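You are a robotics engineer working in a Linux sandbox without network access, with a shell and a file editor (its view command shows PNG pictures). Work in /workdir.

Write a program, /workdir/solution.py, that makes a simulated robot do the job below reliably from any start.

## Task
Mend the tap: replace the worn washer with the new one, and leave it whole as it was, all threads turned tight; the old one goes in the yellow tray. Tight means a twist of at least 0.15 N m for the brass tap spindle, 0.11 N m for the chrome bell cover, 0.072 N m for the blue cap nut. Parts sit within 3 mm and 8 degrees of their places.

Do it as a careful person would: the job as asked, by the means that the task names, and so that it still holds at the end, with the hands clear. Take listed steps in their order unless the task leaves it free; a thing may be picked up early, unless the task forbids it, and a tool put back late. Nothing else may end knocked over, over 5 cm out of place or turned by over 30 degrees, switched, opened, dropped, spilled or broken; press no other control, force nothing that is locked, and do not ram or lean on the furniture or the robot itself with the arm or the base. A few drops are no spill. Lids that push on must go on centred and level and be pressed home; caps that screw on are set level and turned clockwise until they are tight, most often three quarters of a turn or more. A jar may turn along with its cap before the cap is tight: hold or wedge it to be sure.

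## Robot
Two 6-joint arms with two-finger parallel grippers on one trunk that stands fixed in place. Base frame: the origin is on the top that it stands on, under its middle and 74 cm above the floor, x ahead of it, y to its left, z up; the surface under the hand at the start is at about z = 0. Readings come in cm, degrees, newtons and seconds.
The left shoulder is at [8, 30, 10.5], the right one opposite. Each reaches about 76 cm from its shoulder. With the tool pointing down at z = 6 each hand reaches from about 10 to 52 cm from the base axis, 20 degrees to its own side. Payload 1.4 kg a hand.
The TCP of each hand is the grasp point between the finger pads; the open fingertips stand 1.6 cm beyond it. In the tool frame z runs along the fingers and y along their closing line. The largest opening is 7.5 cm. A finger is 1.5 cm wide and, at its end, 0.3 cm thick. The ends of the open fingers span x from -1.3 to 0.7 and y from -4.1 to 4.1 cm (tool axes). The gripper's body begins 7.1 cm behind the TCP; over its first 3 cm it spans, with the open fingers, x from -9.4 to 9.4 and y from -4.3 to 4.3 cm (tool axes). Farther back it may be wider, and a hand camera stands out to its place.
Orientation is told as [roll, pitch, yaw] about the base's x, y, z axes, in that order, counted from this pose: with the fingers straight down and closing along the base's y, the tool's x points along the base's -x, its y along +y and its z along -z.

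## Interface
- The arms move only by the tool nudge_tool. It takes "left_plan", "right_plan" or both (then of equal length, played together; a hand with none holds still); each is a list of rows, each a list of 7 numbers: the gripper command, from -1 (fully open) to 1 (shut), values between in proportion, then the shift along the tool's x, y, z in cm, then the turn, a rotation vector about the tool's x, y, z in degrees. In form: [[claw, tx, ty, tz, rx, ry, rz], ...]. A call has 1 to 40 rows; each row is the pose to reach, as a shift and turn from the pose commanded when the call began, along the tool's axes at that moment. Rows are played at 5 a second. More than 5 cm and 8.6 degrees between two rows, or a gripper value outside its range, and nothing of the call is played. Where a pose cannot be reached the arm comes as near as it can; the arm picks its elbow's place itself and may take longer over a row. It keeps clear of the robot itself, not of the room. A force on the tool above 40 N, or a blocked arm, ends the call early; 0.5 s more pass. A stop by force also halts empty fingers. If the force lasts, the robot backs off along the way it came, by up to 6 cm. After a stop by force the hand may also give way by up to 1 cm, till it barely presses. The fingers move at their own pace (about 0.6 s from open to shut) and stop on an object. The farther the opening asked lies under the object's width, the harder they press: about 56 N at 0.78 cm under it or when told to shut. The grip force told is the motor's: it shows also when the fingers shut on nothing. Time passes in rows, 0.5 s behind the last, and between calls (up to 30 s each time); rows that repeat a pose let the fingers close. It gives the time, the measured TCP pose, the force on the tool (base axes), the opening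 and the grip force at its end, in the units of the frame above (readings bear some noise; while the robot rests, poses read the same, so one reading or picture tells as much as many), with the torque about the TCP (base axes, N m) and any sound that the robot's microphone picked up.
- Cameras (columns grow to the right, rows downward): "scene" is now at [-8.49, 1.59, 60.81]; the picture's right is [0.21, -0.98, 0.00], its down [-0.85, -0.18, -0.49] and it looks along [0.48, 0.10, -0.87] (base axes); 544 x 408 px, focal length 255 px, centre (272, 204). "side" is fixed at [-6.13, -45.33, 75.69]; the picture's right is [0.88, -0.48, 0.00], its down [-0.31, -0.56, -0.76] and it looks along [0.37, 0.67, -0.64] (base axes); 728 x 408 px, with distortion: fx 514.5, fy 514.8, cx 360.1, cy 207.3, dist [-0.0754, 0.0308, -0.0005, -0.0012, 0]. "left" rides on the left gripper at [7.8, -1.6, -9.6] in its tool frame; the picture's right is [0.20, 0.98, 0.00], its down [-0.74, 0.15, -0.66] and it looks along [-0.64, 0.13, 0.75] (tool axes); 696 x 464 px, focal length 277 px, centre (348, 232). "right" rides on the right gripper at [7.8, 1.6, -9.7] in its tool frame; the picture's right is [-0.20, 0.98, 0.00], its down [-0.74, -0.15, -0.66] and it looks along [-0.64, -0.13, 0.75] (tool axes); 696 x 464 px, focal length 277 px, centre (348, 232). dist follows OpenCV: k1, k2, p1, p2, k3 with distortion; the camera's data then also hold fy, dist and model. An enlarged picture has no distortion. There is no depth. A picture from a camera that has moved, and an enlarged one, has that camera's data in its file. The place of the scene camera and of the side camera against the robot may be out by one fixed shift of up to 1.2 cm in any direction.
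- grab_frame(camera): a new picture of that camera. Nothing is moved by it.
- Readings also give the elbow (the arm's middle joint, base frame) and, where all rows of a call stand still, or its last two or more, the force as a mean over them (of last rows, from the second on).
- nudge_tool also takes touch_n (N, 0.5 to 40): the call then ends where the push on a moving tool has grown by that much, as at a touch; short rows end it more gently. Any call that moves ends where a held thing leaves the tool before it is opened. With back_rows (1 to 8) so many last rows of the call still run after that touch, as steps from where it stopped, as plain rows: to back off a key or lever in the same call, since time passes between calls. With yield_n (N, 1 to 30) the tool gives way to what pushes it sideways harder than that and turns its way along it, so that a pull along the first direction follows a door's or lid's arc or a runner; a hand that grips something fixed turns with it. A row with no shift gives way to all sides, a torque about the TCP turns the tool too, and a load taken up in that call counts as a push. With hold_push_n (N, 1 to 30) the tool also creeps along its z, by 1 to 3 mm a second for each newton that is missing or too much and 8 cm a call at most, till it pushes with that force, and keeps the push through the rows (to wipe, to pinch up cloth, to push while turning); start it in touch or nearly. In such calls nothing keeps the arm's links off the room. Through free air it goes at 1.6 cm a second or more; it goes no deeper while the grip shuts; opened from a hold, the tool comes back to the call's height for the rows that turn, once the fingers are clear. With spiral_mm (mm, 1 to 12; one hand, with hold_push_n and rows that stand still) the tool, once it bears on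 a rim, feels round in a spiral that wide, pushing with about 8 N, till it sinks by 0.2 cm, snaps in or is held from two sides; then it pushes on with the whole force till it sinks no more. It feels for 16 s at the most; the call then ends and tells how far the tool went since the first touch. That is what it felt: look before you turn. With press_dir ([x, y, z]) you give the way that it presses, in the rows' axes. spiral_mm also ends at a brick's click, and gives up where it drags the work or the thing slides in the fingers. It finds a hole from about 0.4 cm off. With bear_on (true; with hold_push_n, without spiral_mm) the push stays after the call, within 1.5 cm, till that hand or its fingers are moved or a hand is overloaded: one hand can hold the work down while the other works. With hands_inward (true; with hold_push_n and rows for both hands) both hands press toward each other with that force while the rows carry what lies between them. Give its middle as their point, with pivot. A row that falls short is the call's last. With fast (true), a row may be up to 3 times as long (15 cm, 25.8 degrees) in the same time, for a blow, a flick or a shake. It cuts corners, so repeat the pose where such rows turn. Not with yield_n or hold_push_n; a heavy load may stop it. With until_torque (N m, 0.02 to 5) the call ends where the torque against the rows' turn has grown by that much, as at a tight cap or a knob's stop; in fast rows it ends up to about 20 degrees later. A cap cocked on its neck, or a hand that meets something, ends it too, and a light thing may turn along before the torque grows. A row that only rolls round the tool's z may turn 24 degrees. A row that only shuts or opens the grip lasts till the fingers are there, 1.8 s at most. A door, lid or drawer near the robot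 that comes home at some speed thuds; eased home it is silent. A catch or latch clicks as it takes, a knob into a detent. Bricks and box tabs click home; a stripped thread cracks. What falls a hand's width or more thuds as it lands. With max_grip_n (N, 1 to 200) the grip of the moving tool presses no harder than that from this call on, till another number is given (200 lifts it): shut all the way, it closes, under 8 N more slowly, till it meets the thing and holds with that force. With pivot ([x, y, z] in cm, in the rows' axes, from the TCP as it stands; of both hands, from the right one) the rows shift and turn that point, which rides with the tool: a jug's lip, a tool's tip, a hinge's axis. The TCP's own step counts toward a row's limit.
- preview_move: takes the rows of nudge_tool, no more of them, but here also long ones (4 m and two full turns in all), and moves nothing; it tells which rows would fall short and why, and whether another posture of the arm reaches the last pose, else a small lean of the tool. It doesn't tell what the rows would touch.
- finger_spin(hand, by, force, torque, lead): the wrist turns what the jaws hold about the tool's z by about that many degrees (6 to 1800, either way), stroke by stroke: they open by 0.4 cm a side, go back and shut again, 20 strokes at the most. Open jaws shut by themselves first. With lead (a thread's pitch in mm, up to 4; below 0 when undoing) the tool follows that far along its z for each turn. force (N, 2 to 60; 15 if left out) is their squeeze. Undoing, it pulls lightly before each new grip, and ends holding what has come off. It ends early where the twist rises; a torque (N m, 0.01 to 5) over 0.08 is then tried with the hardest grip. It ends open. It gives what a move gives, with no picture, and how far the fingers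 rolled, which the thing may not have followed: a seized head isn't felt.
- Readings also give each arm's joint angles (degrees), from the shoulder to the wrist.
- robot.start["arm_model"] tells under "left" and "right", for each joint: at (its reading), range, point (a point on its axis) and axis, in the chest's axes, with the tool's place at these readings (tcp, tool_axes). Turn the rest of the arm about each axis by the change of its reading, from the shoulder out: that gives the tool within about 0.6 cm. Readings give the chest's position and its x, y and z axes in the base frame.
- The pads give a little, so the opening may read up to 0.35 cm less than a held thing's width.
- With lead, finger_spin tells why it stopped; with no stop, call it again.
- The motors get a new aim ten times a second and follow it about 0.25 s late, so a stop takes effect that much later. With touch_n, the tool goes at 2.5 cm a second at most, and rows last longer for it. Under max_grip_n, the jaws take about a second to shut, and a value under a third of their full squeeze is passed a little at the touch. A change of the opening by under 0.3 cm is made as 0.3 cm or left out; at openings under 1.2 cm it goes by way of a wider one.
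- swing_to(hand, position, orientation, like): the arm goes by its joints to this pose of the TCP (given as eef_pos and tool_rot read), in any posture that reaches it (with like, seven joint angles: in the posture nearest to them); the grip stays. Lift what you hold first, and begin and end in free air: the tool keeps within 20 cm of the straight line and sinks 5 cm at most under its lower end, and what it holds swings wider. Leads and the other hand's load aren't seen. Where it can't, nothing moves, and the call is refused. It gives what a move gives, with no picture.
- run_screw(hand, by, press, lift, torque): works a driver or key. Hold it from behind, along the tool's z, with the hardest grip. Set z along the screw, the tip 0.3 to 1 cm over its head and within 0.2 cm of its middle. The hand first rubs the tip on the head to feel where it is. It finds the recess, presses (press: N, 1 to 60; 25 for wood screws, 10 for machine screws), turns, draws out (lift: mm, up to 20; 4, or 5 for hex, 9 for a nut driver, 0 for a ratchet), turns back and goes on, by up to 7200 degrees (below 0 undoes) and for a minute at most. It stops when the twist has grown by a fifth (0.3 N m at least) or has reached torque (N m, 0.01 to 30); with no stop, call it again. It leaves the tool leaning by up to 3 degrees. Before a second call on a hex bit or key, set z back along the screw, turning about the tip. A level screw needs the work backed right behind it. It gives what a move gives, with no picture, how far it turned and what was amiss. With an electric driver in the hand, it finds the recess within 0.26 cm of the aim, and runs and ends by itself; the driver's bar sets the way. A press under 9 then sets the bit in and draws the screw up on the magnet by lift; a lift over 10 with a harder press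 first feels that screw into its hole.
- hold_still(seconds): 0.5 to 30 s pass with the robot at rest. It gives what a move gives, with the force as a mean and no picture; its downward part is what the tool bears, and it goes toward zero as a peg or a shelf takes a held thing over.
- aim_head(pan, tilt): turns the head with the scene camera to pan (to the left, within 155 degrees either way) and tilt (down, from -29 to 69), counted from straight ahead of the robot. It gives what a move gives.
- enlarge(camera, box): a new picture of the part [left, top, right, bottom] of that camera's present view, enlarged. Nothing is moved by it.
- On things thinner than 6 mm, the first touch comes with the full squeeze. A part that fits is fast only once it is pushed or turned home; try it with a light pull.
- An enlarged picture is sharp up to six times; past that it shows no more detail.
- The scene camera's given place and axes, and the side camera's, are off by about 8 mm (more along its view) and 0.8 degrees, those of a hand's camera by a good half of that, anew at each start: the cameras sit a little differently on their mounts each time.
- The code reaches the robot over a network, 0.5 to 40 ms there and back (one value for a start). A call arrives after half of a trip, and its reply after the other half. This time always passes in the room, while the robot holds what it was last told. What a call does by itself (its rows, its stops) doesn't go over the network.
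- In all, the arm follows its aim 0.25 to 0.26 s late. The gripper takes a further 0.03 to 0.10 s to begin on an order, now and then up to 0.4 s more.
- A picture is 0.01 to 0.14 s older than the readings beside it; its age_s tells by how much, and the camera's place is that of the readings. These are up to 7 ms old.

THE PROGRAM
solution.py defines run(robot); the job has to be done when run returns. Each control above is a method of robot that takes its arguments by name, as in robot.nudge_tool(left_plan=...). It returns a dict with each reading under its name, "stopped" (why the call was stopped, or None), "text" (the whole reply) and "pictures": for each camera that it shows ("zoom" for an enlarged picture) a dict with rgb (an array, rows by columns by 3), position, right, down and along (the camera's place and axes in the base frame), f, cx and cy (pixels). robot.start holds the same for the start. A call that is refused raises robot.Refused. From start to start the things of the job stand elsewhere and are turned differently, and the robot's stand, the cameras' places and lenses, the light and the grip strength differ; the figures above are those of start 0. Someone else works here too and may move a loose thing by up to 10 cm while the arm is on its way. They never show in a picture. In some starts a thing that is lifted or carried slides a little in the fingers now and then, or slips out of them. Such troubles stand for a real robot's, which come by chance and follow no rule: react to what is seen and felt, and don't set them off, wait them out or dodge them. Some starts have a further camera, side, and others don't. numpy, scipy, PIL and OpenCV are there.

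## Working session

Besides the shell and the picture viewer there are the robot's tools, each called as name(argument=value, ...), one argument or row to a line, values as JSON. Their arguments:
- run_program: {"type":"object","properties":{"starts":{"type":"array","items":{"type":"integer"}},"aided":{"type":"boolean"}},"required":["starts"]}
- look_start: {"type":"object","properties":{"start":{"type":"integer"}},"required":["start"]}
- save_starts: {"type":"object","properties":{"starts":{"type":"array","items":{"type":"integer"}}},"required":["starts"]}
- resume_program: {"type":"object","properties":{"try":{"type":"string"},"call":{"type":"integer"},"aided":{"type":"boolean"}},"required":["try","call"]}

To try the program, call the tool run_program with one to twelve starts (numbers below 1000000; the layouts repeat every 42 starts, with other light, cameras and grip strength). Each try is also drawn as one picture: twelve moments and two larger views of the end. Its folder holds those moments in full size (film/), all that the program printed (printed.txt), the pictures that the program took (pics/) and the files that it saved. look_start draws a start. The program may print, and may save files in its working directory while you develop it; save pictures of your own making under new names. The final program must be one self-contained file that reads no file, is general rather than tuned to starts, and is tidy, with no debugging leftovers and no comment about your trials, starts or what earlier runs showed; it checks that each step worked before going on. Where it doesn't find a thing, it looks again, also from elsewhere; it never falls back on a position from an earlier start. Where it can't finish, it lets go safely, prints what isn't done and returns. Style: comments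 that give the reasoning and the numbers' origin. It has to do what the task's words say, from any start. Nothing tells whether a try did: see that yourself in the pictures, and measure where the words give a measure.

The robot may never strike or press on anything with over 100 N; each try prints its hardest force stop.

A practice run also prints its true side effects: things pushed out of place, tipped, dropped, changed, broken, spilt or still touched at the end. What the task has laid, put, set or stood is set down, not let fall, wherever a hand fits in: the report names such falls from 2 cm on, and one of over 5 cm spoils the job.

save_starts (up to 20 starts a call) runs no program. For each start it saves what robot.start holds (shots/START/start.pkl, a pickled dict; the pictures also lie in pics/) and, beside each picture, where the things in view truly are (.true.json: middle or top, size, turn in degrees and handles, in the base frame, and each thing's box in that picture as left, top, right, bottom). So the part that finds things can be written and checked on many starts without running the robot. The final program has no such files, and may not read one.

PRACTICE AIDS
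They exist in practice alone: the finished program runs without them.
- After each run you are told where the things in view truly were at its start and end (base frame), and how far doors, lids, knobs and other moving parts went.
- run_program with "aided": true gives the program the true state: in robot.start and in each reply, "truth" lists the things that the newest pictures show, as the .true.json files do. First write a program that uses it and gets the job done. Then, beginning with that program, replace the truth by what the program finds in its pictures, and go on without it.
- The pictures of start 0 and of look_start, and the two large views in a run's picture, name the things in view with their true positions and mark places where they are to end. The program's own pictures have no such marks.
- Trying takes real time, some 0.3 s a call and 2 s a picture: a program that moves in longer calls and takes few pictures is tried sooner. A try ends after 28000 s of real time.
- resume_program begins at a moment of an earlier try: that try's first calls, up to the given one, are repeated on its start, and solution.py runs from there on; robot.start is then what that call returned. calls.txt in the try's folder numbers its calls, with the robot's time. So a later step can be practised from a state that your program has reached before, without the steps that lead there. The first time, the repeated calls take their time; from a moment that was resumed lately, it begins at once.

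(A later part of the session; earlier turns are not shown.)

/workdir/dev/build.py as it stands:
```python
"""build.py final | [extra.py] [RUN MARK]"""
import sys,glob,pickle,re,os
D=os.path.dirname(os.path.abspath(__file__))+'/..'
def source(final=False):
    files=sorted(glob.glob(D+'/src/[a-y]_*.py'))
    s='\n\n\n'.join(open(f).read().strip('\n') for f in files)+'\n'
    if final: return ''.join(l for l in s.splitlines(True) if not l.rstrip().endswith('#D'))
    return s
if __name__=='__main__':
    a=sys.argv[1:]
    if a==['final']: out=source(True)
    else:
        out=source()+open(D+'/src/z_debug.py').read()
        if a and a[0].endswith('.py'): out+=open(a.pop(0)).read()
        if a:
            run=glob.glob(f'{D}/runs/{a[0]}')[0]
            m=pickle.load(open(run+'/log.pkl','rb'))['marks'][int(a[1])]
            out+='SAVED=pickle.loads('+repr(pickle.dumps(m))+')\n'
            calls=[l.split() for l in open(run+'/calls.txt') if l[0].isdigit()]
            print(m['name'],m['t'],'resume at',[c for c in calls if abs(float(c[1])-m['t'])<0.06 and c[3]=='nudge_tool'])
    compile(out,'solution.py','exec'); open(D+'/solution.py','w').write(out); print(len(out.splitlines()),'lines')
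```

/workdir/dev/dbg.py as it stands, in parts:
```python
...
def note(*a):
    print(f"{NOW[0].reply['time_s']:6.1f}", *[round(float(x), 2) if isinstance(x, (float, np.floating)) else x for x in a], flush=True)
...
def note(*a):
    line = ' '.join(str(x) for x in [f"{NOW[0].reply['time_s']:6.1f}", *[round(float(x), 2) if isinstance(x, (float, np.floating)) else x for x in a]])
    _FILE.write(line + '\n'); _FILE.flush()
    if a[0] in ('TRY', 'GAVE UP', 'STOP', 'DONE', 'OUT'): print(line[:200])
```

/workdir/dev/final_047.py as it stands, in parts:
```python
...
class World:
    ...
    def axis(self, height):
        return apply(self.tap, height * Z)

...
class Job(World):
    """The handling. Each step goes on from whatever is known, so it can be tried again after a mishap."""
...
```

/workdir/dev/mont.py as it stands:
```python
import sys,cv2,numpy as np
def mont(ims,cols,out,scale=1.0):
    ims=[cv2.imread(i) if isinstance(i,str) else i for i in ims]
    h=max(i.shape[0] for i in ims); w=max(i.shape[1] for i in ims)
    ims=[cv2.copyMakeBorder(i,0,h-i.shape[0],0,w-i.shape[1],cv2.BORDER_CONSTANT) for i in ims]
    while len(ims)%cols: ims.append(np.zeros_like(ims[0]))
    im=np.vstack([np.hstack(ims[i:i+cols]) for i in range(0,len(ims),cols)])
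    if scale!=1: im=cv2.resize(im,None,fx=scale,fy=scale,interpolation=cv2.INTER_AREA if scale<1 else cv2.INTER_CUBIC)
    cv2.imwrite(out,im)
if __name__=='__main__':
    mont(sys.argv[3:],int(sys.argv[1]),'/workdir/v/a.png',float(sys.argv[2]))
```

resume_program(
  try="048_start237",
  call=433,
  aided=true,
)

```text
start 237: the program ran to its end; ended at 726 s after 4 calls; force stops 0; side effects: canilla spindle is still touched; picture: runs/051_start237/film.png
truly, at the start (base frame, cm): tap in its holder middle [33.3, -2.2, 3.6], turned -129.0 degrees; new washer middle [25.1, 23.6, 2.2], turned -77.0 degrees; chrome cross handle middle [33.4, -2.3, 12.7], turned -129.0 degrees; chrome bell cover middle [33.4, -2.3, 8.6], turned -129.0 degrees; blue cap nut middle [33.4, -2.3, 14.2], turned -129.0 degrees; canilla scrap top [35.0, -22.0, 0.4], turned -87.0 degrees; grey parts tray middle [30.8, 30.0, 0.9], turned -77.0 degrees; yellow tray middle [35.0, -22.0, 0.9], turned -87.0 degrees; tap leaflet middle [57.6, 8.6, 13.3], turned -91.0 degrees
truly, at the end (base frame, cm): tap in its holder middle [33.3, -2.2, 3.6], turned -129.0 degrees; new washer middle [33.5, -2.3, 7.3], turned -123.0 degrees; chrome cross handle middle [21.3, 3.6, 0.6], turned -103.0 degrees; brass tap spindle middle [33.5, -2.4, 13.0], turned -37.0 degrees; chrome bell cover middle [20.7, -8.5, 2.4], turned 158.0 degrees; blue cap nut middle [28.5, 9.5, 0.9], turned -63.0 degrees; worn washer middle [35.0, -22.0, 2.1], turned -141.0 degrees; canilla scrap top [35.0, -22.0, 0.4], turned -87.0 degrees; yellow tray middle [35.0, -22.0, 0.9], turned -87.0 degrees; tap leaflet middle [57.6, 8.6, 13.3], turned -91.0 degrees; grey parts tray middle [30.8, 30.0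, 0.9], turned -77.0 degrees
tap in its holder [33.3, -2.2, 3.6] yaw -129.0 tilt 0
new washer [33.5, -2.3, 7.3] yaw -123.0 tilt 0
brass tap spindle [33.5, -2.4, 13.0] yaw -37.0 tilt 1
worn washer [35.0, -22.0, 2.1] yaw -141.0 tilt 0
tap in its holder [33.3, -2.2, 3.6] yaw -129.0 tilt 0
new washer [33.5, -2.3, 7.3] yaw -123.0 tilt 0
brass tap spindle [33.5, -2.4, 13.0] yaw -37.0 tilt 1
worn washer [35.0, -22.0, 2.1] yaw -141.0 tilt 0
```

```bash
cd /workdir; cp dev/final_047.py solution.py; python3 dev/mont.py 2 0.8 $(ls runs/051_start237/pics/*zoom.png)
```

```text
(no output)
```

View /workdir/v/a.png

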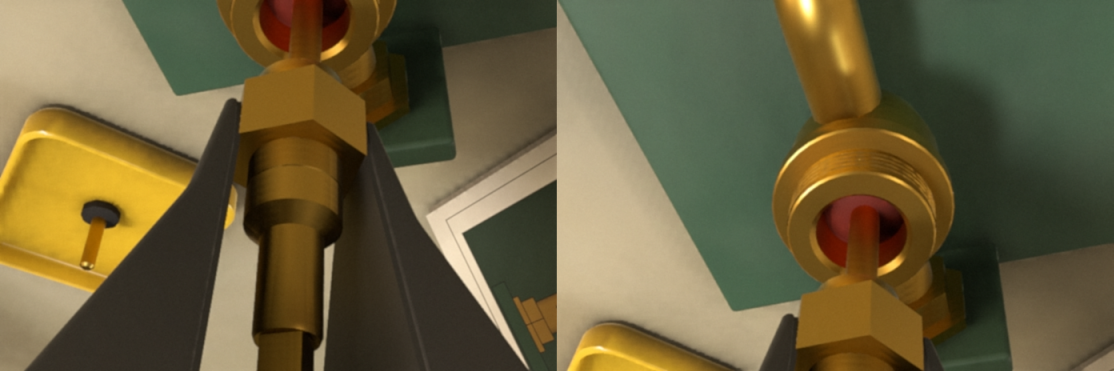

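```bash
cd /workdir; cat > dev/x6.py <<'EOF'

_see_on_tap, _inspect, SKIP, TURNS = Job.see_on_tap, Job.inspect, [0], [0]
def see_on_tap(self, part, heights, askew=False):
    T = _see_on_tap(self, part, heights, askew)
    if not askew and SKIP[0] > 0:
        SKIP[0] -= 1; note('   (ignored)'); return None
    return T
def inspect(self, part, height):
    TURNS[0] += 1; SKIP[0] = 1 + (TURNS[0] + int(abs(self.axis(0)[1]))) % 2
    return _inspect(self, part, height)
Job.see_on_tap, Job.inspect = see_on_tap, inspect
EOF
python3 dev/build.py dev/x6.py; cat dev/sum.py
```

```text
1996 lines
"""sum.py RUNGLOB : short account of runs"""
import sys,glob,re
for run in sorted(glob.glob('/workdir/runs/'+sys.argv[1])):
    try: L=open(run+'/out.txt').read().splitlines()
    except OSError: continue
    print('==',run.split('/')[-1],L[-1])
    for l in L:
        if re.search(r'mishap|GAVE|CRASH|SOUND|SHORT|DONE'+('|'+sys.argv[2] if len(sys.argv)>2 else ''),l) or ('STOP' in l and 'torque' not in l): print('  ',l[:190])
```

run_program(
  starts=[237,52,301,303],
  aided=true,
)

```text
start 237: the program ran to its end; ended at 1004 s after 593 calls; force stops 0; side effects: none; picture: runs/052_start237/film.png
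truly, at the start (base frame, cm): tap in its holder middle [33.3, -2.2, 3.6], turned -129.0 degrees; new washer middle [25.1, 23.6, 2.2], turned -77.0 degrees; chrome cross handle middle [33.4, -2.3, 12.7], turned -129.0 degrees; chrome bell cover middle [33.4, -2.3, 8.6], turned -129.0 degrees; blue cap nut middle [33.4, -2.3, 14.2], turned -129.0 degrees; canilla scrap top [35.0, -22.0, 0.4], turned -87.0 degrees; grey parts tray middle [30.8, 30.0, 0.9], turned -77.0 degrees; yellow tray middle [35.0, -22.0, 0.9], turned -87.0 degrees; tap leaflet middle [57.6, 8.6, 13.3], turned -91.0 degrees
truly, at the end (base frame, cm): tap in its holder middle [33.3, -2.2, 3.6], turned -129.0 degrees; chrome cross handle middle [33.4, -2.3, 12.7], turned -128.0 degrees; brass tap spindle middle [33.4, -2.3, 10.2], turned -38.0 degrees; chrome bell cover middle [33.4, -2.3, 8.6], turned -146.0 degrees; blue cap nut middle [33.4, -2.3, 14.2], turned -108.0 degrees; worn washer middle [34.8, -22.7, 2.1], turned -142.0 degrees; canilla scrap top [35.1, -22.2, 0.4], turned -87.0 degrees; grey parts tray middle [30.8, 30.0, 0.9], turned -77.0 degrees; yellow tray middle [35.1, -22.2, 0.9], turned -87.0 degrees; tap leaflet middle [57.6, 8.6, 13.3], turned -91.0 degrees
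Trying again: stopped in row 3 (left hand): the held thing left the tool; the commanded pose is now the measured one.
The tap is mended.

start 52: the program ran to its end; ended at 988 s after 572 calls; force stops 0; side effects: none; picture: runs/052_start52/film.png
truly, at the start (base frame, cm): tap in its holder middle [15.8, 4.6, 3.6], turned -148.0 degrees; new washer middle [26.6, 32.2, 2.2], turned -80.0 degrees; chrome cross handle middle [15.8, 4.4, 12.7], turned -148.0 degrees; chrome bell cover middle [15.8, 4.4, 8.6], turned -148.0 degrees; blue cap nut middle [15.8, 4.4, 14.2], turned -148.0 degrees; canilla scrap top [39.5, -17.2, 0.4], turned -97.0 degrees; grey parts tray middle [32.6, 38.3, 0.9], turned -80.0 degrees; yellow tray middle [39.5, -17.2, 0.9], turned -97.0 degrees; tap leaflet middle [58.5, 9.5, 13.3], turned -90.0 degrees
truly, at the end (base frame, cm): tap in its holder middle [15.7, 4.5, 3.6], turned -148.0 degrees; new washer middle [15.8, 4.4, 7.3], turned -171.0 degrees; chrome cross handle middle [15.8, 4.4, 12.7], turned -146.0 degrees; brass tap spindle middle [15.8, 4.4, 10.2], turned 124.0 degrees; chrome bell cover middle [15.8, 4.4, 8.6], turned -164.0 degrees; blue cap nut middle [15.8, 4.4, 14.2], turned -74.0 degrees; worn washer middle [39.1, -16.7, 2.1], turned -134.0 degrees; canilla scrap top [39.5, -17.2, 0.4], turned -97.0 degrees; grey parts tray middle [32.6, 38.3, 0.9], turned -80.0 degrees; yellow tray middle [39.5, -17.2, 0.9], turned -97.0 degrees; tap leaflet middle [58.5, 9.5, 13.3], turned -90.0 degrees
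The tap is mended.

start 301: the program ran to its end; ended at 967 s after 580 calls; force stops 0; side effects: none; picture: runs/052_start301/film.png
truly, at the start (base frame, cm): tap in its holder middle [28.7, 16.3, 3.6], turned -95.0 degrees; new washer middle [30.8, 35.8, 2.2], turned -83.0 degrees; chrome cross handle middle [28.8, 16.3, 12.7], turned -95.0 degrees; chrome bell cover middle [28.8, 16.3, 8.6], turned -95.0 degrees; blue cap nut middle [28.8, 16.3, 14.2], turned -95.0 degrees; canilla scrap top [36.5, -9.2, 0.4], turned -104.0 degrees; grey parts tray middle [37.1, 41.5, 0.9], turned -83.0 degrees; yellow tray middle [36.5, -9.2, 0.9], turned -104.0 degrees; tap leaflet middle [62.8, 21.0, 13.3], turned -89.0 degrees
truly, at the end (base frame, cm): tap in its holder middle [28.7, 16.3, 3.6], turned -95.0 degrees; new washer middle [28.8, 16.2, 7.3], turned -129.0 degrees; chrome cross handle middle [28.9, 16.2, 12.7], turned -93.0 degrees; brass tap spindle middle [28.8, 16.3, 10.2], turned -3.0 degrees; chrome bell cover middle [28.8, 16.3, 8.6], turned -4.0 degrees; blue cap nut middle [28.8, 16.3, 14.2], turned -29.0 degrees; worn washer middle [35.9, -8.9, 2.1], turned -115.0 degrees; canilla scrap top [36.5, -9.2, 0.4], turned -104.0 degrees; grey parts tray middle [37.1, 41.5, 0.9], turned -83.0 degrees; yellow tray middle [36.5, -9.2, 0.9], turned -104.0 degrees; tap leaflet middle [62.8, 21.0, 13.3], turned -89.0 degrees
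Trying again: stopped in row 12 (left hand): the held thing left the tool; the commanded pose is now the measured one.
The tap is mended.

start 303: the program ran to its end; ended at 950 s after 563 calls; force stops 0; side effects: none; picture: runs/052_start303/film.png
truly, at the start (base frame, cm): tap in its holder middle [18.6, 5.2, 3.6], turned -77.0 degrees; new washer middle [26.8, 31.7, 2.2], turned -86.0 degrees; chrome cross handle middle [18.8, 5.2, 12.7], turned -77.0 degrees; chrome bell cover middle [18.8, 5.2, 8.6], turned -77.0 degrees; blue cap nut middle [18.8, 5.2, 14.2], turned -77.0 degrees; canilla scrap top [33.1, -15.8, 0.4], turned -66.0 degrees; grey parts tray middle [33.5, 37.2, 0.9], turned -86.0 degrees; yellow tray middle [33.1, -15.8, 0.9], turned -66.0 degrees; tap leaflet middle [58.5, 9.5, 13.3], turned -90.0 degrees
truly, at the end (base frame, cm): tap in its holder middle [18.6, 5.2, 3.6], turned -77.0 degrees; new washer middle [18.8, 5.3, 7.3], turned -151.0 degrees; chrome cross handle middle [18.7, 5.3, 12.7], turned -75.0 degrees; brass tap spindle middle [18.8, 5.2, 10.2], turned 15.0 degrees; chrome bell cover middle [18.8, 5.2, 8.6], turned 47.0 degrees; blue cap nut middle [18.8, 5.2, 14.2], turned -26.0 degrees; worn washer middle [32.6, -14.7, 2.1], turned -74.0 degrees; canilla scrap top [33.1, -15.8, 0.4], turned -66.0 degrees; grey parts tray middle [33.5, 37.2, 0.9], turned -86.0 degrees; yellow tray middle [33.1, -15.8, 0.9], turned -66.0 degrees; tap leaflet middle [58.5, 9.5, 13.3], turned -90.0 degrees
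The tap is mended.
```

```bash
cd /workdir; python3 dev/build.py final; python3 dev/sum.py '052*' | cut -c1-200 | head -60; for r in runs/052*; do echo $r; grep 'on tap' $r/out.txt | awk '{for(i=1;i<=NF;i++) if($i=="q") printf "%s:%s ", substr($4,1,4), $(i+1)}'; echo; done
```

```text
1832 lines
== 052_start237 1004.0 cpu 91.0
    412.4 STOP stopped in row 3 (left hand): the held thing left the tool; the commanded pose is now the measured one
    414.3 MARK 5 mishap stopped in row 3 (left hand): the held thing left the tool; the commanded pose is now the measured one
   1004.0 DONE
== 052_start301  967.4 cpu 84.73
    194.9 STOP stopped in row 12 (left hand): the held thing left the tool; the commanded pose is now the measured one
    198.5 MARK 3 mishap stopped in row 12 (left hand): the held thing left the tool; the commanded pose is now the measured one
    967.4 DONE
== 052_start303  949.7 cpu 84.03
    949.7 DONE
== 052_start52  988.5 cpu 90.66
    988.5 DONE
runs/052_start237
cap:0.67 cap:0.6 cap:0.82 hand:0.78 hand:0.67 bell:0.75 bell:0.8 bell:0.81 spin:0.47 spin:0.58 spin:0.48 spin:0.44 spin:0.56 spin:0.68 worn:0.81 worn:0.97 new:0.8 new:0.92 new:0.96 spin:0.41 spin:0.54 bell:0.75 bell:0.82 bell:0.79 hand:0.83 hand:0.84 cap:0.77 cap:0.65 
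runs/052_start301
cap:0.79 cap:0.79 hand:0.83 hand:0.78 bell:0.85 bell:0.84 bell:0.87 spin:0.68 spin:0.68 spin:0.66 worn:0.76 worn:0.86 new:0.88 new:0.85 new:0.98 spin:0.7 spin:0.64 bell:0.85 bell:0.85 hand:0.86 hand:0.8 cap:0.8 cap:0.78 
runs/052_start303
cap:0.76 cap:0.82 cap:0.74 hand:0.9 hand:0.79 hand:0.88 bell:0.89 bell:0.84 spin:0.56 spin:0.66 worn:0.92 worn:0.91 worn:0.88 new:0.93 new:0.95 spin:0.64 spin:0.69 spin:0.63 bell:0.88 bell:0.82 hand:0.87 hand:0.82 hand:0.86 cap:0.74 cap:0.69 
runs/052_start52
cap:0.79 cap:0.75 cap:0.75 hand:0.88 hand:0.79 bell:0.86 bell:0.86 bell:0.85 spin:0.49 spin:0.66 spin:0.62 worn:0.87 worn:0.94 new:0.92 new:0.92 new:0.94 spin:0.5 spin:0.77 bell:0.84 bell:0.86 hand:0.88 hand:0.8 cap:0.82 cap:0.71 
```

```bash
cd /workdir; awk '$1>405 && $1<470' runs/052_start237/out.txt | cut -c1-170 | grep -v -E ' (tap|align|hold|held|slid\?) +q?' | head -30; echo; awk '$1>188 && $1<235' runs/052_start301/out.txt | cut -c1-190 | head -40; grep -E 'landed|tray' runs/052_start237/out.txt | cut -c1-150
```

```text
 412.4 pull 0.81
 412.4 off spindle 7.1
 425.8    (ignored)
 430.3    (ignored)
 444.6 closed spindle 2.37
 445.8 pull 0.04
 449.2 pull 0.47
 449.2 off spindle 7.07
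 453.0 site spindle [37.97 13.74  0.  ] 0 0
 460.9 landed [-0.25 -0.07 -0.06  0.41  0.09  0.32] [ 0.16  0.05  0.91 -0.05 -0.09  0.2 ]
 461.8 stood 0.58 14.09
 464.7 loose spindle q 0.7 [ 0.   -0.04  0.05  0.11 -0.03 -0.43]
 464.7    CHECK spindle err [-0.41 -0.08 -0.19] true [-4.23 15.64  3.8 ] tilt 0.23 0 at [36.5, 13.6, 3.8] yaw -46.72 132.0
 464.7 MARK 6 put the worn washer in the yellow tray 
 469.0    (ignored)

 192.5 closed handle 2.45
 194.9 site handle [15.84  9.64  0.  ] 0 0
 194.9 STOP stopped in row 12 (left hand): the held thing left the tool; the commanded pose is now the measured one
 198.5 MARK 3 mishap stopped in row 12 (left hand): the held thing left the tool; the commanded pose is now the measured one
 201.6 parked cap nut q 1.0 [-0.07 -0.35 -0.03 -0.    0.01  0.  ]
 201.6 parked new washer q 0.0 [0. 0. 0. 0. 0. 0.]
 201.6 suspects handle scene [(array([16.64,  8.3 ]), 30.8), (array([-6.16,  7.9 ]), 13.7), (array([-9.56,  2.9 ]), 9.2), (array([-4.16, -6.7 ]), 9.0), (array([11.04, 24.7 ]), 6.6)]
 201.6 find handle q 0.57 [ 0.27  0.    0.01 -0.   -0.    0.63]
 201.6 find handle q 0.54 [ 0.19  0.01  0.    0.73  0.66 -0.01]
 201.6 approach 1.5 5.0 (np.float64(-29.4), array([ 0.18, -0.1 , -0.98]))
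 209.3 loose handle q 0.78 [ 0.05  0.13  0.13 -0.11  0.01 -5.63]
 209.3 approach 1.5 5.0 (np.float64(-18.900000000000002), array([ 0.2 , -0.07, -0.98]))
 218.5 closed handle 2.45
 219.7 site handle [27.04 -4.76  0.  ] 0 0
 224.2 slid? 0.56 0.77 [ 0.17  0.02 -0.06 -0.39 -5.03  0.12]
 224.2 held handle q 0.77 [ 0.17  0.02 -0.06 -0.39 -5.03  0.12]
 229.4 landed [ 0.06  0.05  0.35 -0.55 -0.54  0.44] [ 0.13 -0.14  1.21 -0.47 -0.38  0.11]
 230.3 stood 0.68 7.01
 232.6 loose handle q 0.75 [ 0.01  0.01  0.03 -0.03  0.27 -0.02]
 232.6    CHECK handle err [ 0.16 -0.24  0.43] true [ 16.92 -11.8    0.6 ] tilt 0.64 0 at [27.7, -4.3, 0.6] yaw 82.33 -8.0
 232.6 MARK 4 take off the bell cover 
  23.8 tray 0.98 [ 36.  -22.2   0. ] 90.0
 176.3 landed [ 0.88 -1.02 -0.08 -2.21 -1.67 -0.44] [ 0.82 -0.52  1.02 -1.45 -1.51 -0.06]
 214.1 landed [ 0.4  -0.62 -0.   -1.95 -0.95 -0.11] [ 0.37 -0.71  1.26 -1.94 -1.24 -0.06]
 305.8 landed [ 0.04 -0.07  0.28 -0.62  0.1   0.02] [ 0.01 -0.11  0.96 -0.84 -0.33 -0.  ]
 460.9 landed [-0.25 -0.07 -0.06  0.41  0.09  0.32] [ 0.16  0.05  0.91 -0.05 -0.09  0.2 ]
 464.7 MARK 6 put the worn washer in the yellow tray 
 486.7 tray [(np.float32(0.7854647), array([ 1.2, -1.2,  0. ])), (np.float32(0.09202385), array([-10. ,  10.4,   0. ]))]
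 494.8 landed [-0.1  -0.34  0.4  -1.45 -0.62 -0.27] [-0.05  0.14  1.39 -0.61 -0.33 -0.  ]
```

```bash
cd /workdir; grep -l CRASH runs/0{3[3-9],4,5}*/out.txt 2>/dev/null; python3 dev/build.py final; awk 'length>120 {print FNR": "length}' solution.py; grep -n -i -E '#D|open\(|pickle|imwrite|truth|debug|\brun [0-9]|trial|start [0-9]|earlier' solution.py; grep -n 'print(' solution.py; diff dev/final_047.py solution.py | grep -c '^[<>]'; cp solution.py dev/final_053.py
```

```text
1832 lines
1268:                print(f'Trying again: {mishap}.')
1823:            print(f'Giving up: {reason}. Not done: {"; ".join(name for name, _, _ in steps)}.')
1827:        print('The tap is mended.')
1832:        print(f'The hand could not be taken clear: {reason}.')
27
```

run_program(
  starts=[421,425,428,430,433,434,437,440,446,447,450,453],
  aided=false,
)

```text
start 421: the program ran to its end; ended at 882 s after 518 calls; force stops 0; side effects: none; picture: runs/053_start421/film.png
truly, at the start (base frame, cm): tap in its holder middle [29.8, 9.6, 3.6], turned -108.0 degrees; new washer middle [25.3, 42.7, 2.2], turned -73.0 degrees; chrome cross handle middle [29.9, 9.6, 12.7], turned -108.0 degrees; chrome bell cover middle [29.9, 9.6, 8.6], turned -108.0 degrees; blue cap nut middle [29.9, 9.6, 14.2], turned -108.0 degrees; canilla scrap top [36.8, -9.7, 0.4], turned -88.0 degrees; yellow tray middle [36.8, -9.7, 0.9], turned -88.0 degrees; grey parts tray middle [30.6, 49.5, 0.9], turned -73.0 degrees; tap leaflet middle [57.7, 11.8, 13.3], turned -89.0 degrees
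truly, at the end (base frame, cm): tap in its holder middle [29.8, 9.6, 3.6], turned -109.0 degrees; new washer middle [30.0, 9.5, 7.3], turned -148.0 degrees; chrome cross handle middle [30.0, 9.6, 12.7], turned -106.0 degrees; brass tap spindle middle [29.9, 9.6, 10.2], turned -16.0 degrees; chrome bell cover middle [29.9, 9.6, 8.6], turned -17.0 degrees; blue cap nut middle [29.9, 9.6, 14.2], turned -32.0 degrees; worn washer middle [36.0, -9.0, 2.1], turned -121.0 degrees; canilla scrap top [36.8, -9.7, 0.4], turned -88.0 degrees; grey parts tray middle [30.6, 49.5, 0.9], turned -73.0 degrees; yellow tray middle [36.8, -9.7, 0.9], turned -88.0 degrees; tap leaflet middle [57.7, 11.8, 13.3], turned -89.0 degrees
The tap is mended.

start 425: the program ran to its end; ended at 897 s after 527 calls; force stops 0; side effects: none; picture: runs/053_start425/film.png
truly, at the start (base frame, cm): tap in its holder middle [26.8, 2.2, 3.6], turned -104.0 degrees; new washer middle [30.9, 28.3, 2.2], turned -94.0 degrees; chrome cross handle middle [26.9, 2.2, 12.7], turned -104.0 degrees; chrome bell cover middle [26.9, 2.2, 8.6], turned -104.0 degrees; blue cap nut middle [26.9, 2.2, 14.2], turned -104.0 degrees; canilla scrap top [44.2, -18.4, 0.4], turned -103.0 degrees; grey parts tray middle [38.3, 32.8, 0.9], turned -94.0 degrees; yellow tray middle [44.2, -18.4, 0.9], turned -103.0 degrees; tap leaflet middle [63.5, 9.5, 13.3], turned -90.0 degrees
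truly, at the end (base frame, cm): tap in its holder middle [26.7, 2.2, 3.6], turned -104.0 degrees; new washer middle [26.9, 2.1, 7.3], turned -140.0 degrees; chrome cross handle middle [26.9, 2.2, 12.7], turned -103.0 degrees; brass tap spindle middle [26.9, 2.2, 10.2], turned -103.0 degrees; chrome bell cover middle [26.9, 2.2, 8.6], turned -5.0 degrees; blue cap nut middle [26.9, 2.2, 14.2], turned -40.0 degrees; worn washer middle [43.8, -17.6, 2.1], turned -104.0 degrees; canilla scrap top [44.3, -18.5, 0.4], turned -103.0 degrees; grey parts tray middle [38.3, 32.8, 0.9], turned -94.0 degrees; yellow tray middle [44.3, -18.5, 0.9], turned -103.0 degrees
The tap is mended.

start 428: the program ran to its end; ended at 941 s after 563 calls; force stops 0; side effects: none; picture: runs/053_start428/film.png
truly, at the start (base frame, cm): tap in its holder middle [25.7, -3.1, 3.6], turned -128.0 degrees; new washer middle [30.9, 26.6, 2.2], turned -90.0 degrees; chrome cross handle middle [25.8, -3.2, 12.7], turned -128.0 degrees; chrome bell cover middle [25.8, -3.2, 8.6], turned -128.0 degrees; blue cap nut middle [25.8, -3.2, 14.2], turned -128.0 degrees; canilla scrap top [40.1, -22.7, 0.4], turned -116.0 degrees; grey parts tray middle [37.9, 31.5, 0.9], turned -90.0 degrees; yellow tray middle [40.1, -22.7, 0.9], turned -116.0 degrees; tap leaflet middle [62.7, 0.2, 13.3], turned -91.0 degrees
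truly, at the end (base frame, cm): tap in its holder middle [25.7, -3.1, 3.6], turned -128.0 degrees; new washer middle [25.8, -3.2, 7.3], turned -142.0 degrees; chrome cross handle middle [25.8, -3.2, 12.7], turned -125.0 degrees; brass tap spindle middle [25.8, -3.2, 10.2], turned -35.0 degrees; chrome bell cover middle [25.8, -3.2, 8.6], turned -32.0 degrees; blue cap nut middle [25.8, -3.2, 14.2], turned -66.0 degrees; worn washer middle [39.8, -22.3, 2.1], turned -126.0 degrees; canilla scrap top [40.1, -22.8, 0.4], turned -116.0 degrees; grey parts tray middle [37.9, 31.5, 0.9], turned -90.0 degrees; yellow tray middle [40.1, -22.8, 0.9], turned -116.0 degrees
The tap is mended.

start 430: the program ran to its end; ended at 969 s after 574 calls; force stops 0; side effects: none; picture: runs/053_start430/film.png
truly, at the start (base frame, cm): tap in its holder middle [15.8, 4.6, 3.6], turned -148.0 degrees; new washer middle [26.6, 32.2, 2.2], turned -80.0 degrees; chrome cross handle middle [15.8, 4.4, 12.7], turned -148.0 degrees; chrome bell cover middle [15.8, 4.4, 8.6], turned -148.0 degrees; blue cap nut middle [15.8, 4.4, 14.2], turned -148.0 degrees; canilla scrap top [39.5, -17.2, 0.4], turned -97.0 degrees; grey parts tray middle [32.6, 38.3, 0.9], turned -80.0 degrees; yellow tray middle [39.5, -17.2, 0.9], turned -97.0 degrees; tap leaflet middle [58.5, 9.5, 13.3], turned -90.0 degrees
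truly, at the end (base frame, cm): tap in its holder middle [15.7, 4.6, 3.6], turned -148.0 degrees; new washer middle [15.8, 4.5, 7.3], turned -155.0 degrees; chrome cross handle middle [15.8, 4.4, 12.7], turned -144.0 degrees; brass tap spindle middle [15.8, 4.5, 10.2], turned -54.0 degrees; chrome bell cover middle [15.8, 4.5, 8.6], turned -50.0 degrees; blue cap nut middle [15.8, 4.5, 14.2], turned -23.0 degrees; worn washer middle [39.4, -16.7, 2.1], turned -134.0 degrees; canilla scrap top [39.5, -17.2, 0.4], turned -97.0 degrees; grey parts tray middle [32.6, 38.3, 0.9], turned -80.0 degrees; yellow tray middle [39.5, -17.2, 0.9], turned -97.0 degrees; tap leaflet middle [58.5, 9.5, 13.3], turned -90.0 degrees
The tap is mended.

start 433: the program ran to its end; ended at 898 s after 558 calls; force stops 0; side effects: none; picture: runs/053_start433/film.png
truly, at the start (base frame, cm): tap in its holder middle [38.8, 8.1, 3.6], turned -155.0 degrees; new washer middle [44.3, 30.1, 2.2], turned -133.0 degrees; chrome cross handle middle [38.9, 7.9, 12.7], turned -155.0 degrees; chrome bell cover middle [38.9, 7.9, 8.6], turned -155.0 degrees; blue cap nut middle [38.9, 7.9, 14.2], turned -155.0 degrees; canilla scrap top [23.8, -8.8, 0.4], turned -141.0 degrees; grey parts tray middle [52.9, 29.0, 0.9], turned -133.0 degrees; tap leaflet middle [54.4, -6.4, 13.3], turned -133.0 degrees; yellow tray middle [23.8, -8.8, 0.9], turned -141.0 degrees
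truly, at the end (base frame, cm): tap in its holder middle [38.8, 8.1, 3.6], turned -155.0 degrees; new washer middle [38.8, 7.9, 7.3], turned -167.0 degrees; chrome cross handle middle [38.9, 7.9, 12.7], turned -154.0 degrees; brass tap spindle middle [38.8, 7.9, 10.2], turned -154.0 degrees; chrome bell cover middle [38.8, 7.9, 8.6], turned -61.0 degrees; blue cap nut middle [38.8, 7.9, 14.2], turned -81.0 degrees; worn washer middle [23.6, -7.8, 2.1], turned 174.0 degrees; canilla scrap top [23.8, -8.8, 0.4], turned -141.0 degrees; grey parts tray middle [52.9, 29.0, 0.9], turned -133.0 degrees; yellow tray middle [23.8, -8.8, 0.9], turned -141.0 degrees; tap leaflet middle [54.4, -6.4, 13.3], turned -133.0 degrees
The tap is mended.

start 434: the program ran to its end; ended at 912 s after 543 calls; force stops 0; side effects: none; picture: runs/053_start434/film.png
truly, at the start (base frame, cm): tap in its holder middle [34.7, 6.9, 3.6], turned -158.0 degrees; new washer middle [31.6, 29.6, 2.2], turned -85.0 degrees; chrome cross handle middle [34.7, 6.8, 12.7], turned -158.0 degrees; chrome bell cover middle [34.7, 6.8, 8.6], turned -158.0 degrees; blue cap nut middle [34.7, 6.8, 14.2], turned -158.0 degrees; canilla scrap top [35.0, -10.5, 0.4], turned -101.0 degrees; grey parts tray middle [38.2, 35.2, 0.9], turned -85.0 degrees; yellow tray middle [35.0, -10.5, 0.9], turned -101.0 degrees; tap leaflet middle [63.5, 9.5, 13.3], turned -90.0 degrees
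truly, at the end (base frame, cm): tap in its holder middle [34.7, 6.9, 3.6], turned -158.0 degrees; new washer middle [34.7, 6.7, 7.3], turned -123.0 degrees; chrome cross handle middle [34.7, 6.8, 12.7], turned -158.0 degrees; brass tap spindle middle [34.7, 6.8, 10.2], turned -158.0 degrees; chrome bell cover middle [34.7, 6.8, 8.6], turned 50.0 degrees; blue cap nut middle [34.7, 6.8, 14.2], turned -65.0 degrees; worn washer middle [34.7, -9.7, 2.1], turned -174.0 degrees; canilla scrap top [35.0, -10.5, 0.4], turned -101.0 degrees; grey parts tray middle [38.2, 35.2, 0.9], turned -85.0 degrees; yellow tray middle [35.0, -10.5, 0.9], turned -101.0 degrees; tap leaflet middle [63.5, 9.5, 13.3], turned -90.0 degrees
Trying again: stopped in row 6 (left hand): the held thing left the tool; the commanded pose is now the measured one.
The tap is mended.

start 437: the program ran to its end; ended at 916 s after 542 calls; force stops 0; side effects: none; picture: runs/053_start437/film.png
truly, at the start (base frame, cm): tap in its holder middle [24.4, 18.2, 3.6], turned -81.0 degrees; new washer middle [25.4, 40.3, 2.2], turned -75.0 degrees; chrome cross handle middle [24.5, 18.2, 12.7], turned -81.0 degrees; chrome bell cover middle [24.5, 18.2, 8.6], turned -81.0 degrees; blue cap nut middle [24.5, 18.2, 14.2], turned -81.0 degrees; canilla scrap top [31.7, -4.8, 0.4], turned -72.0 degrees; tap leaflet middle [58.5, 19.5, 13.3], turned -90.0 degrees; grey parts tray middle [30.9, 46.9, 0.9], turned -75.0 degrees; yellow tray middle [31.7, -4.8, 0.9], turned -72.0 degrees
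truly, at the end (base frame, cm): tap in its holder middle [24.4, 18.2, 3.6], turned -81.0 degrees; new washer middle [24.5, 18.1, 7.3], turned -134.0 degrees; chrome cross handle middle [24.5, 18.2, 12.7], turned -80.0 degrees; brass tap spindle middle [24.5, 18.2, 10.2], turned -80.0 degrees; chrome bell cover middle [24.5, 18.2, 8.6], turned 14.0 degrees; blue cap nut middle [24.5, 18.2, 14.2], turned 8.0 degrees; worn washer middle [30.9, -4.0, 2.1], turned -102.0 degrees; canilla scrap top [31.7, -4.8, 0.4], turned -72.0 degrees; grey parts tray middle [30.8, 46.9, 0.9], turned -75.0 degrees; tap leaflet middle [58.5, 19.5, 13.3], turned -90.0 degrees; yellow tray middle [31.7, -4.8, 0.9], turned -72.0 degrees
The tap is mended.

start 440: the program ran to its end; ended at 917 s after 550 calls; force stops 0; side effects: none; picture: runs/053_start440/film.png
truly, at the start (base frame, cm): tap in its holder middle [30.7, 10.1, 3.6], turned -90.0 degrees; new washer middle [31.4, 37.4, 2.2], turned -89.0 degrees; chrome cross handle middle [30.9, 10.1, 12.7], turned -90.0 degrees; chrome bell cover middle [30.9, 10.1, 8.6], turned -90.0 degrees; blue cap nut middle [30.9, 10.1, 14.2], turned -90.0 degrees; canilla scrap top [41.2, -11.0, 0.4], turned -96.0 degrees; grey parts tray middle [38.4, 42.5, 0.9], turned -89.0 degrees; yellow tray middle [41.2, -11.0, 0.9], turned -96.0 degrees; tap leaflet middle [63.2, 18.7, 13.3], turned -91.0 degrees
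truly, at the end (base frame, cm): tap in its holder middle [30.7, 10.1, 3.6], turned -90.0 degrees; new washer middle [30.8, 10.1, 7.3], turned -143.0 degrees; chrome cross handle middle [30.9, 10.0, 12.7], turned -89.0 degrees; brass tap spindle middle [30.8, 10.1, 10.2], turned 91.0 degrees; chrome bell cover middle [30.8, 10.1, 8.6], turned -10.0 degrees; blue cap nut middle [30.8, 10.1, 14.2], turned -12.0 degrees; worn washer middle [40.8, -10.5, 2.1], turned -100.0 degrees; canilla scrap top [41.2, -11.0, 0.4], turned -96.0 degrees; grey parts tray middle [38.4, 42.5, 0.9], turned -89.0 degrees; yellow tray middle [41.2, -11.0, 0.9], turned -96.0 degrees; tap leaflet middle [63.2, 18.7, 13.3], turned -91.0 degrees
Trying again: stopped in row 12 (left hand): the held thing left the tool; the commanded pose is now the measured one.
Trying again: stopped in row 3 (left hand): the held thing left the tool; the commanded pose is now the measured one.
The tap is mended.

start 446: the program ran to its end; ended at 914 s after 536 calls; force stops 0; side effects: none; picture: runs/053_start446/film.png
truly, at the start (base frame, cm): tap in its holder middle [35.9, 3.2, 3.6], turned -145.0 degrees; new washer middle [30.7, 28.4, 2.2], turned -85.0 degrees; chrome cross handle middle [36.0, 3.1, 12.7], turned -145.0 degrees; chrome bell cover middle [36.0, 3.1, 8.6], turned -145.0 degrees; blue cap nut middle [36.0, 3.1, 14.2], turned -145.0 degrees; canilla scrap top [36.3, -21.4, 0.4], turned -107.0 degrees; grey parts tray middle [37.3, 33.9, 0.9], turned -85.0 degrees; yellow tray middle [36.3, -21.4, 0.9], turned -107.0 degrees; tap leaflet middle [63.5, 9.5, 13.3], turned -90.0 degrees
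truly, at the end (base frame, cm): tap in its holder middle [35.9, 3.2, 3.6], turned -145.0 degrees; new washer middle [36.0, 3.1, 7.3], turned -124.0 degrees; chrome cross handle middle [36.0, 3.1, 12.7], turned -144.0 degrees; brass tap spindle middle [36.0, 3.1, 10.2], turned -144.0 degrees; chrome bell cover middle [36.0, 3.1, 8.6], turned -47.0 degrees; blue cap nut middle [36.0, 3.1, 14.2], turned -105.0 degrees; worn washer middle [36.2, -20.9, 2.1], turned -163.0 degrees; canilla scrap top [36.3, -21.4, 0.4], turned -107.0 degrees; grey parts tray middle [37.3, 33.9, 0.9], turned -85.0 degrees; yellow tray middle [36.3, -21.4, 0.9], turned -107.0 degrees; tap leaflet middle [63.5, 9.5, 13.3], turned -90.0 degrees
Trying again: the fingers missed the cap nut.
Trying again: the cap nut is not where it was.
The tap is mended.

start 447: the program ran to its end; ended at 885 s after 523 calls; force stops 0; side effects: none; picture: runs/053_start447/film.png
truly, at the start (base frame, cm): tap in its holder middle [33.3, -2.2, 3.6], turned -129.0 degrees; new washer middle [25.1, 23.6, 2.2], turned -77.0 degrees; chrome cross handle middle [33.4, -2.3, 12.7], turned -129.0 degrees; chrome bell cover middle [33.4, -2.3, 8.6], turned -129.0 degrees; blue cap nut middle [33.4, -2.3, 14.2], turned -129.0 degrees; canilla scrap top [35.0, -22.0, 0.4], turned -87.0 degrees; grey parts tray middle [30.8, 30.0, 0.9], turned -77.0 degrees; yellow tray middle [35.0, -22.0, 0.9], turned -87.0 degrees; tap leaflet middle [57.6, 8.6, 13.3], turned -91.0 degrees
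truly, at the end (base frame, cm): tap in its holder middle [33.3, -2.2, 3.6], turned -129.0 degrees; new washer middle [33.4, -2.2, 7.3], turned -138.0 degrees; chrome cross handle middle [33.4, -2.3, 12.7], turned -126.0 degrees; brass tap spindle middle [33.4, -2.3, 10.2], turned -36.0 degrees; chrome bell cover middle [33.4, -2.3, 8.6], turned -146.0 degrees; blue cap nut middle [33.4, -2.3, 14.2], turned -120.0 degrees; worn washer middle [35.0, -22.4, 2.1], turned -141.0 degrees; canilla scrap top [35.1, -22.1, 0.4], turned -87.0 degrees; grey parts tray middle [30.8, 30.0, 0.9], turned -77.0 degrees; yellow tray middle [35.1, -22.1, 0.9], turned -87.0 degrees; tap leaflet middle [57.6, 8.6, 13.3], turned -91.0 degrees
The tap is mended.

start 450: the program ran to its end; ended at 871 s after 516 calls; force stops 0; side effects: none; picture: runs/053_start450/film.png
truly, at the start (base frame, cm): tap in its holder middle [39.9, 17.5, 3.6], turned -81.0 degrees; new washer middle [30.6, 36.1, 2.2], turned -89.0 degrees; chrome cross handle middle [40.1, 17.5, 12.7], turned -81.0 degrees; brass tap spindle middle [40.1, 17.5, 10.2], turned -81.0 degrees; chrome bell cover middle [40.1, 17.5, 8.6], turned -81.0 degrees; blue cap nut middle [40.1, 17.5, 14.2], turned -81.0 degrees; canilla scrap top [30.3, -1.2, 0.4], turned -74.0 degrees; grey parts tray middle [37.5, 41.3, 0.9], turned -89.0 degrees; tap leaflet middle [62.8, 17.1, 13.3], turned -92.0 degrees; yellow tray middle [30.3, -1.2, 0.9], turned -74.0 degrees
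truly, at the end (base frame, cm): tap in its holder middle [39.9, 17.4, 3.6], turned -81.0 degrees; new washer middle [40.1, 17.4, 7.3], turned -121.0 degrees; chrome cross handle middle [40.1, 17.4, 12.7], turned -79.0 degrees; brass tap spindle middle [40.1, 17.5, 10.2], turned -79.0 degrees; chrome bell cover middle [40.1, 17.5, 8.6], turned 8.0 degrees; blue cap nut middle [40.1, 17.5, 14.2], turned -2.0 degrees; worn washer middle [30.1, -0.4, 2.1], turned -111.0 degrees; canilla scrap top [30.3, -1.2, 0.4], turned -74.0 degrees; grey parts tray middle [37.5, 41.3, 0.9], turned -89.0 degrees; tap leaflet middle [62.8, 17.1, 13.3], turned -92.0 degrees; yellow tray middle [30.3, -1.2, 0.9], turned -74.0 degrees
The tap is mended.

start 453: the program ran to its end; ended at 882 s after 529 calls; force stops 0; side effects: none; picture: runs/053_start453/film.png
truly, at the start (base frame, cm): tap in its holder middle [24.4, 16.8, 3.6], turned -45.0 degrees; new washer middle [31.1, 37.8, 2.2], turned -83.0 degrees; chrome cross handle middle [24.5, 16.9, 12.7], turned -45.0 degrees; chrome bell cover middle [24.5, 16.9, 8.6], turned -45.0 degrees; blue cap nut middle [24.5, 16.9, 14.2], turned -45.0 degrees; canilla scrap top [40.9, -8.7, 0.4], turned -63.0 degrees; grey parts tray middle [37.4, 43.6, 0.9], turned -83.0 degrees; yellow tray middle [40.9, -8.7, 0.9], turned -63.0 degrees; tap leaflet middle [63.5, 19.5, 13.3], turned -90.0 degrees
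truly, at the end (base frame, cm): tap in its holder middle [24.4, 16.8, 3.6], turned -45.0 degrees; new washer middle [24.6, 16.9, 7.3], turned -137.0 degrees; chrome cross handle middle [24.5, 16.9, 12.7], turned -44.0 degrees; brass tap spindle middle [24.5, 16.9, 10.2], turned 46.0 degrees; chrome bell cover middle [24.5, 16.9, 8.6], turned 48.0 degrees; blue cap nut middle [24.5, 16.9, 14.2], turned 17.0 degrees; worn washer middle [40.5, -7.9, 2.1], turned -57.0 degrees; canilla scrap top [40.9, -8.7, 0.4], turned -63.0 degrees; grey parts tray middle [37.4, 43.6, 0.9], turned -83.0 degrees; yellow tray middle [40.9, -8.7, 0.9], turned -63.0 degrees; tap leaflet middle [63.5, 19.5, 13.3], turned -90.0 degrees
The tap is mended.
```

```bash
cd /workdir; cmp solution.py dev/final_053.py && cmp solution.py runs/053_start446/solution.py && echo same; for s in 434 440 446; do echo "== $s"; awk '$4=="grab_frame"{t[$1]=$2} {print}' runs/053_start$s/calls.txt >/dev/null; python3 - <<EOF
import glob,os,json
run='runs/053_start$s'
calls=[l.split() for l in open(run+'/calls.txt') if l[0].isdigit()]
shots=[c for c in calls if c[3] in('grab_frame','enlarge')]
P=sorted((f for f in glob.glob(run+'/pics/*.png') if not os.path.basename(f).startswith('000')),key=lambda f:int(os.path.basename(f).split('_')[0]))
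print(len(shots),len(P),[(os.path.basename(p)[:-4],c[1]) for p,c in zip(P,shots) if 'scene' in p and float(c[1])>40])
EOF
done
```

```text
same
== 434
123 123 [('104_scene', '154.9'), ('132_scene', '183.6'), ('209_scene', '302.6'), ('273_scene', '412.9')]
== 440
130 130 [('110_scene', '166.1'), ('115_scene', '173.2'), ('128_scene', '186.5'), ('154_scene', '214.8'), ('213_scene', '308.6'), ('295_scene', '442.2')]
== 446
127 127 [('105_scene', '159.9'), ('134_scene', '191.4'), ('196_scene', '287.0'), ('256_scene', '392.6'), ('506_scene', '751.5')]
```

```bash
cd /workdir; python3 - <<'EOF'
import glob,os,sys,cv2
sys.path.insert(0,'dev'); from mont import mont
def shots(s):
    run=f'runs/053_start{s}'
    calls=[l.split() for l in open(run+'/calls.txt') if l[0].isdigit()]
    sh=[c for c in calls if c[3] in('grab_frame','enlarge')]
    P=sorted((f for f in glob.glob(run+'/pics/*.png') if not os.path.basename(f).startswith('000')),key=lambda f:int(os.path.basename(f).split('_')[0]))
    return [(float(c[1]),p) for p,c in zip(P,sh)]
for s in (434,440,446): print(s,[round(t) for t,p in shots(s) if 'left' in p and t>25])
def pick(s,lo,hi,kind):
    out=[]
    for t,p in shots(s):
        if lo<=t<=hi and any(k in p for k in kind):
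            im=cv2.resize(cv2.imread(p),(696,464)); cv2.putText(im,f'{s} t{t:.0f}',(5,30),0,1,(255,0,255),2); out.append(im)
    return out
ims=pick(446,728,775,('left','scene'))+pick(440,170,180,('left','zoom'))[:4]
print(len(ims)); mont(ims[:12],4,'v/a.png',0.5)
EOF
```

```text
434 [28, 158, 167, 173, 187, 196, 200, 284, 288, 306, 315, 319, 416, 426, 430, 439, 442, 444, 451, 456, 464, 468, 472, 476, 492, 496, 506, 509, 514, 518, 614, 618, 627, 631, 635, 636, 714, 718, 728, 732, 736, 740, 757, 762, 773, 776, 782, 786, 908]
440 [27, 37, 178, 190, 198, 204, 218, 226, 232, 312, 321, 325, 422, 427, 445, 453, 457, 467, 470, 472, 480, 487, 496, 499, 504, 510, 513, 523, 526, 532, 534, 626, 630, 639, 642, 648, 722, 727, 737, 741, 747, 750, 762, 766, 777, 781, 784, 788, 913]
446 [29, 163, 174, 179, 195, 203, 208, 290, 297, 302, 396, 405, 409, 417, 421, 423, 430, 436, 446, 449, 452, 454, 460, 463, 472, 475, 480, 484, 578, 582, 590, 593, 600, 603, 683, 687, 698, 701, 707, 723, 728, 743, 746, 759, 770, 775, 780, 784, 910]
9
```

View /workdir/v/a.png

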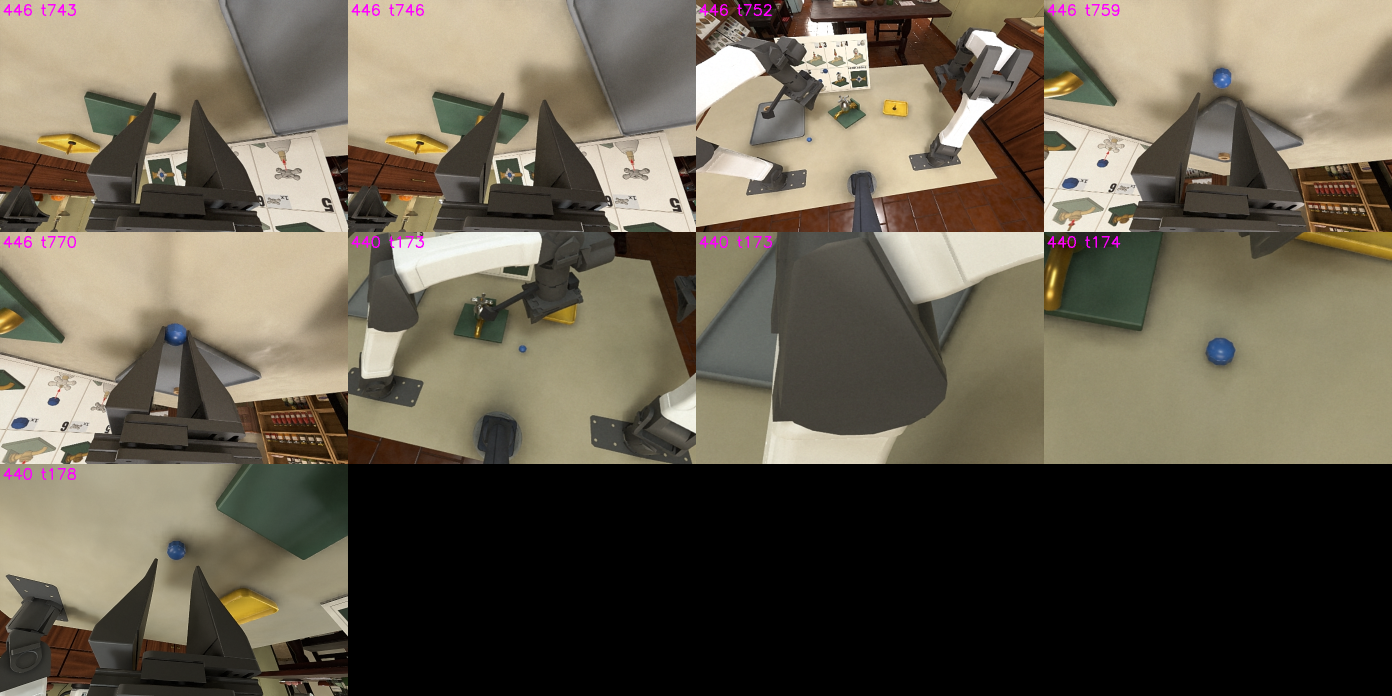

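```bash
cd /workdir; python3 - <<'EOF'
import glob,os,sys,cv2
sys.path.insert(0,'dev'); from mont import mont
def shots(s):
    run=f'runs/053_start{s}'
    calls=[l.split() for l in open(run+'/calls.txt') if l[0].isdigit()]
    sh=[c for c in calls if c[3] in('grab_frame','enlarge')]
    P=sorted((f for f in glob.glob(run+'/pics/*.png') if not os.path.basename(f).startswith('000')),key=lambda f:int(os.path.basename(f).split('_')[0]))
    return [(float(c[1]),p) for p,c in zip(P,sh)]
def pick(s,lo,hi,kind):
    out=[]
    for t,p in shots(s):
        if lo<=t<=hi and any(k in p for k in kind):
            im=cv2.resize(cv2.imread(p),(696,464)); cv2.putText(im,f'{s} t{t:.0f}',(5,30),0,1,(255,0,255),2); out.append(im)
    return out
ims=pick(434,436,510,('left',))+pick(440,418,430,('left',))+pick(446,726,730,('left',))
print(len(ims)); mont(ims[:16],4,'v/a.png',0.5)
EOF
```

```text
16
```

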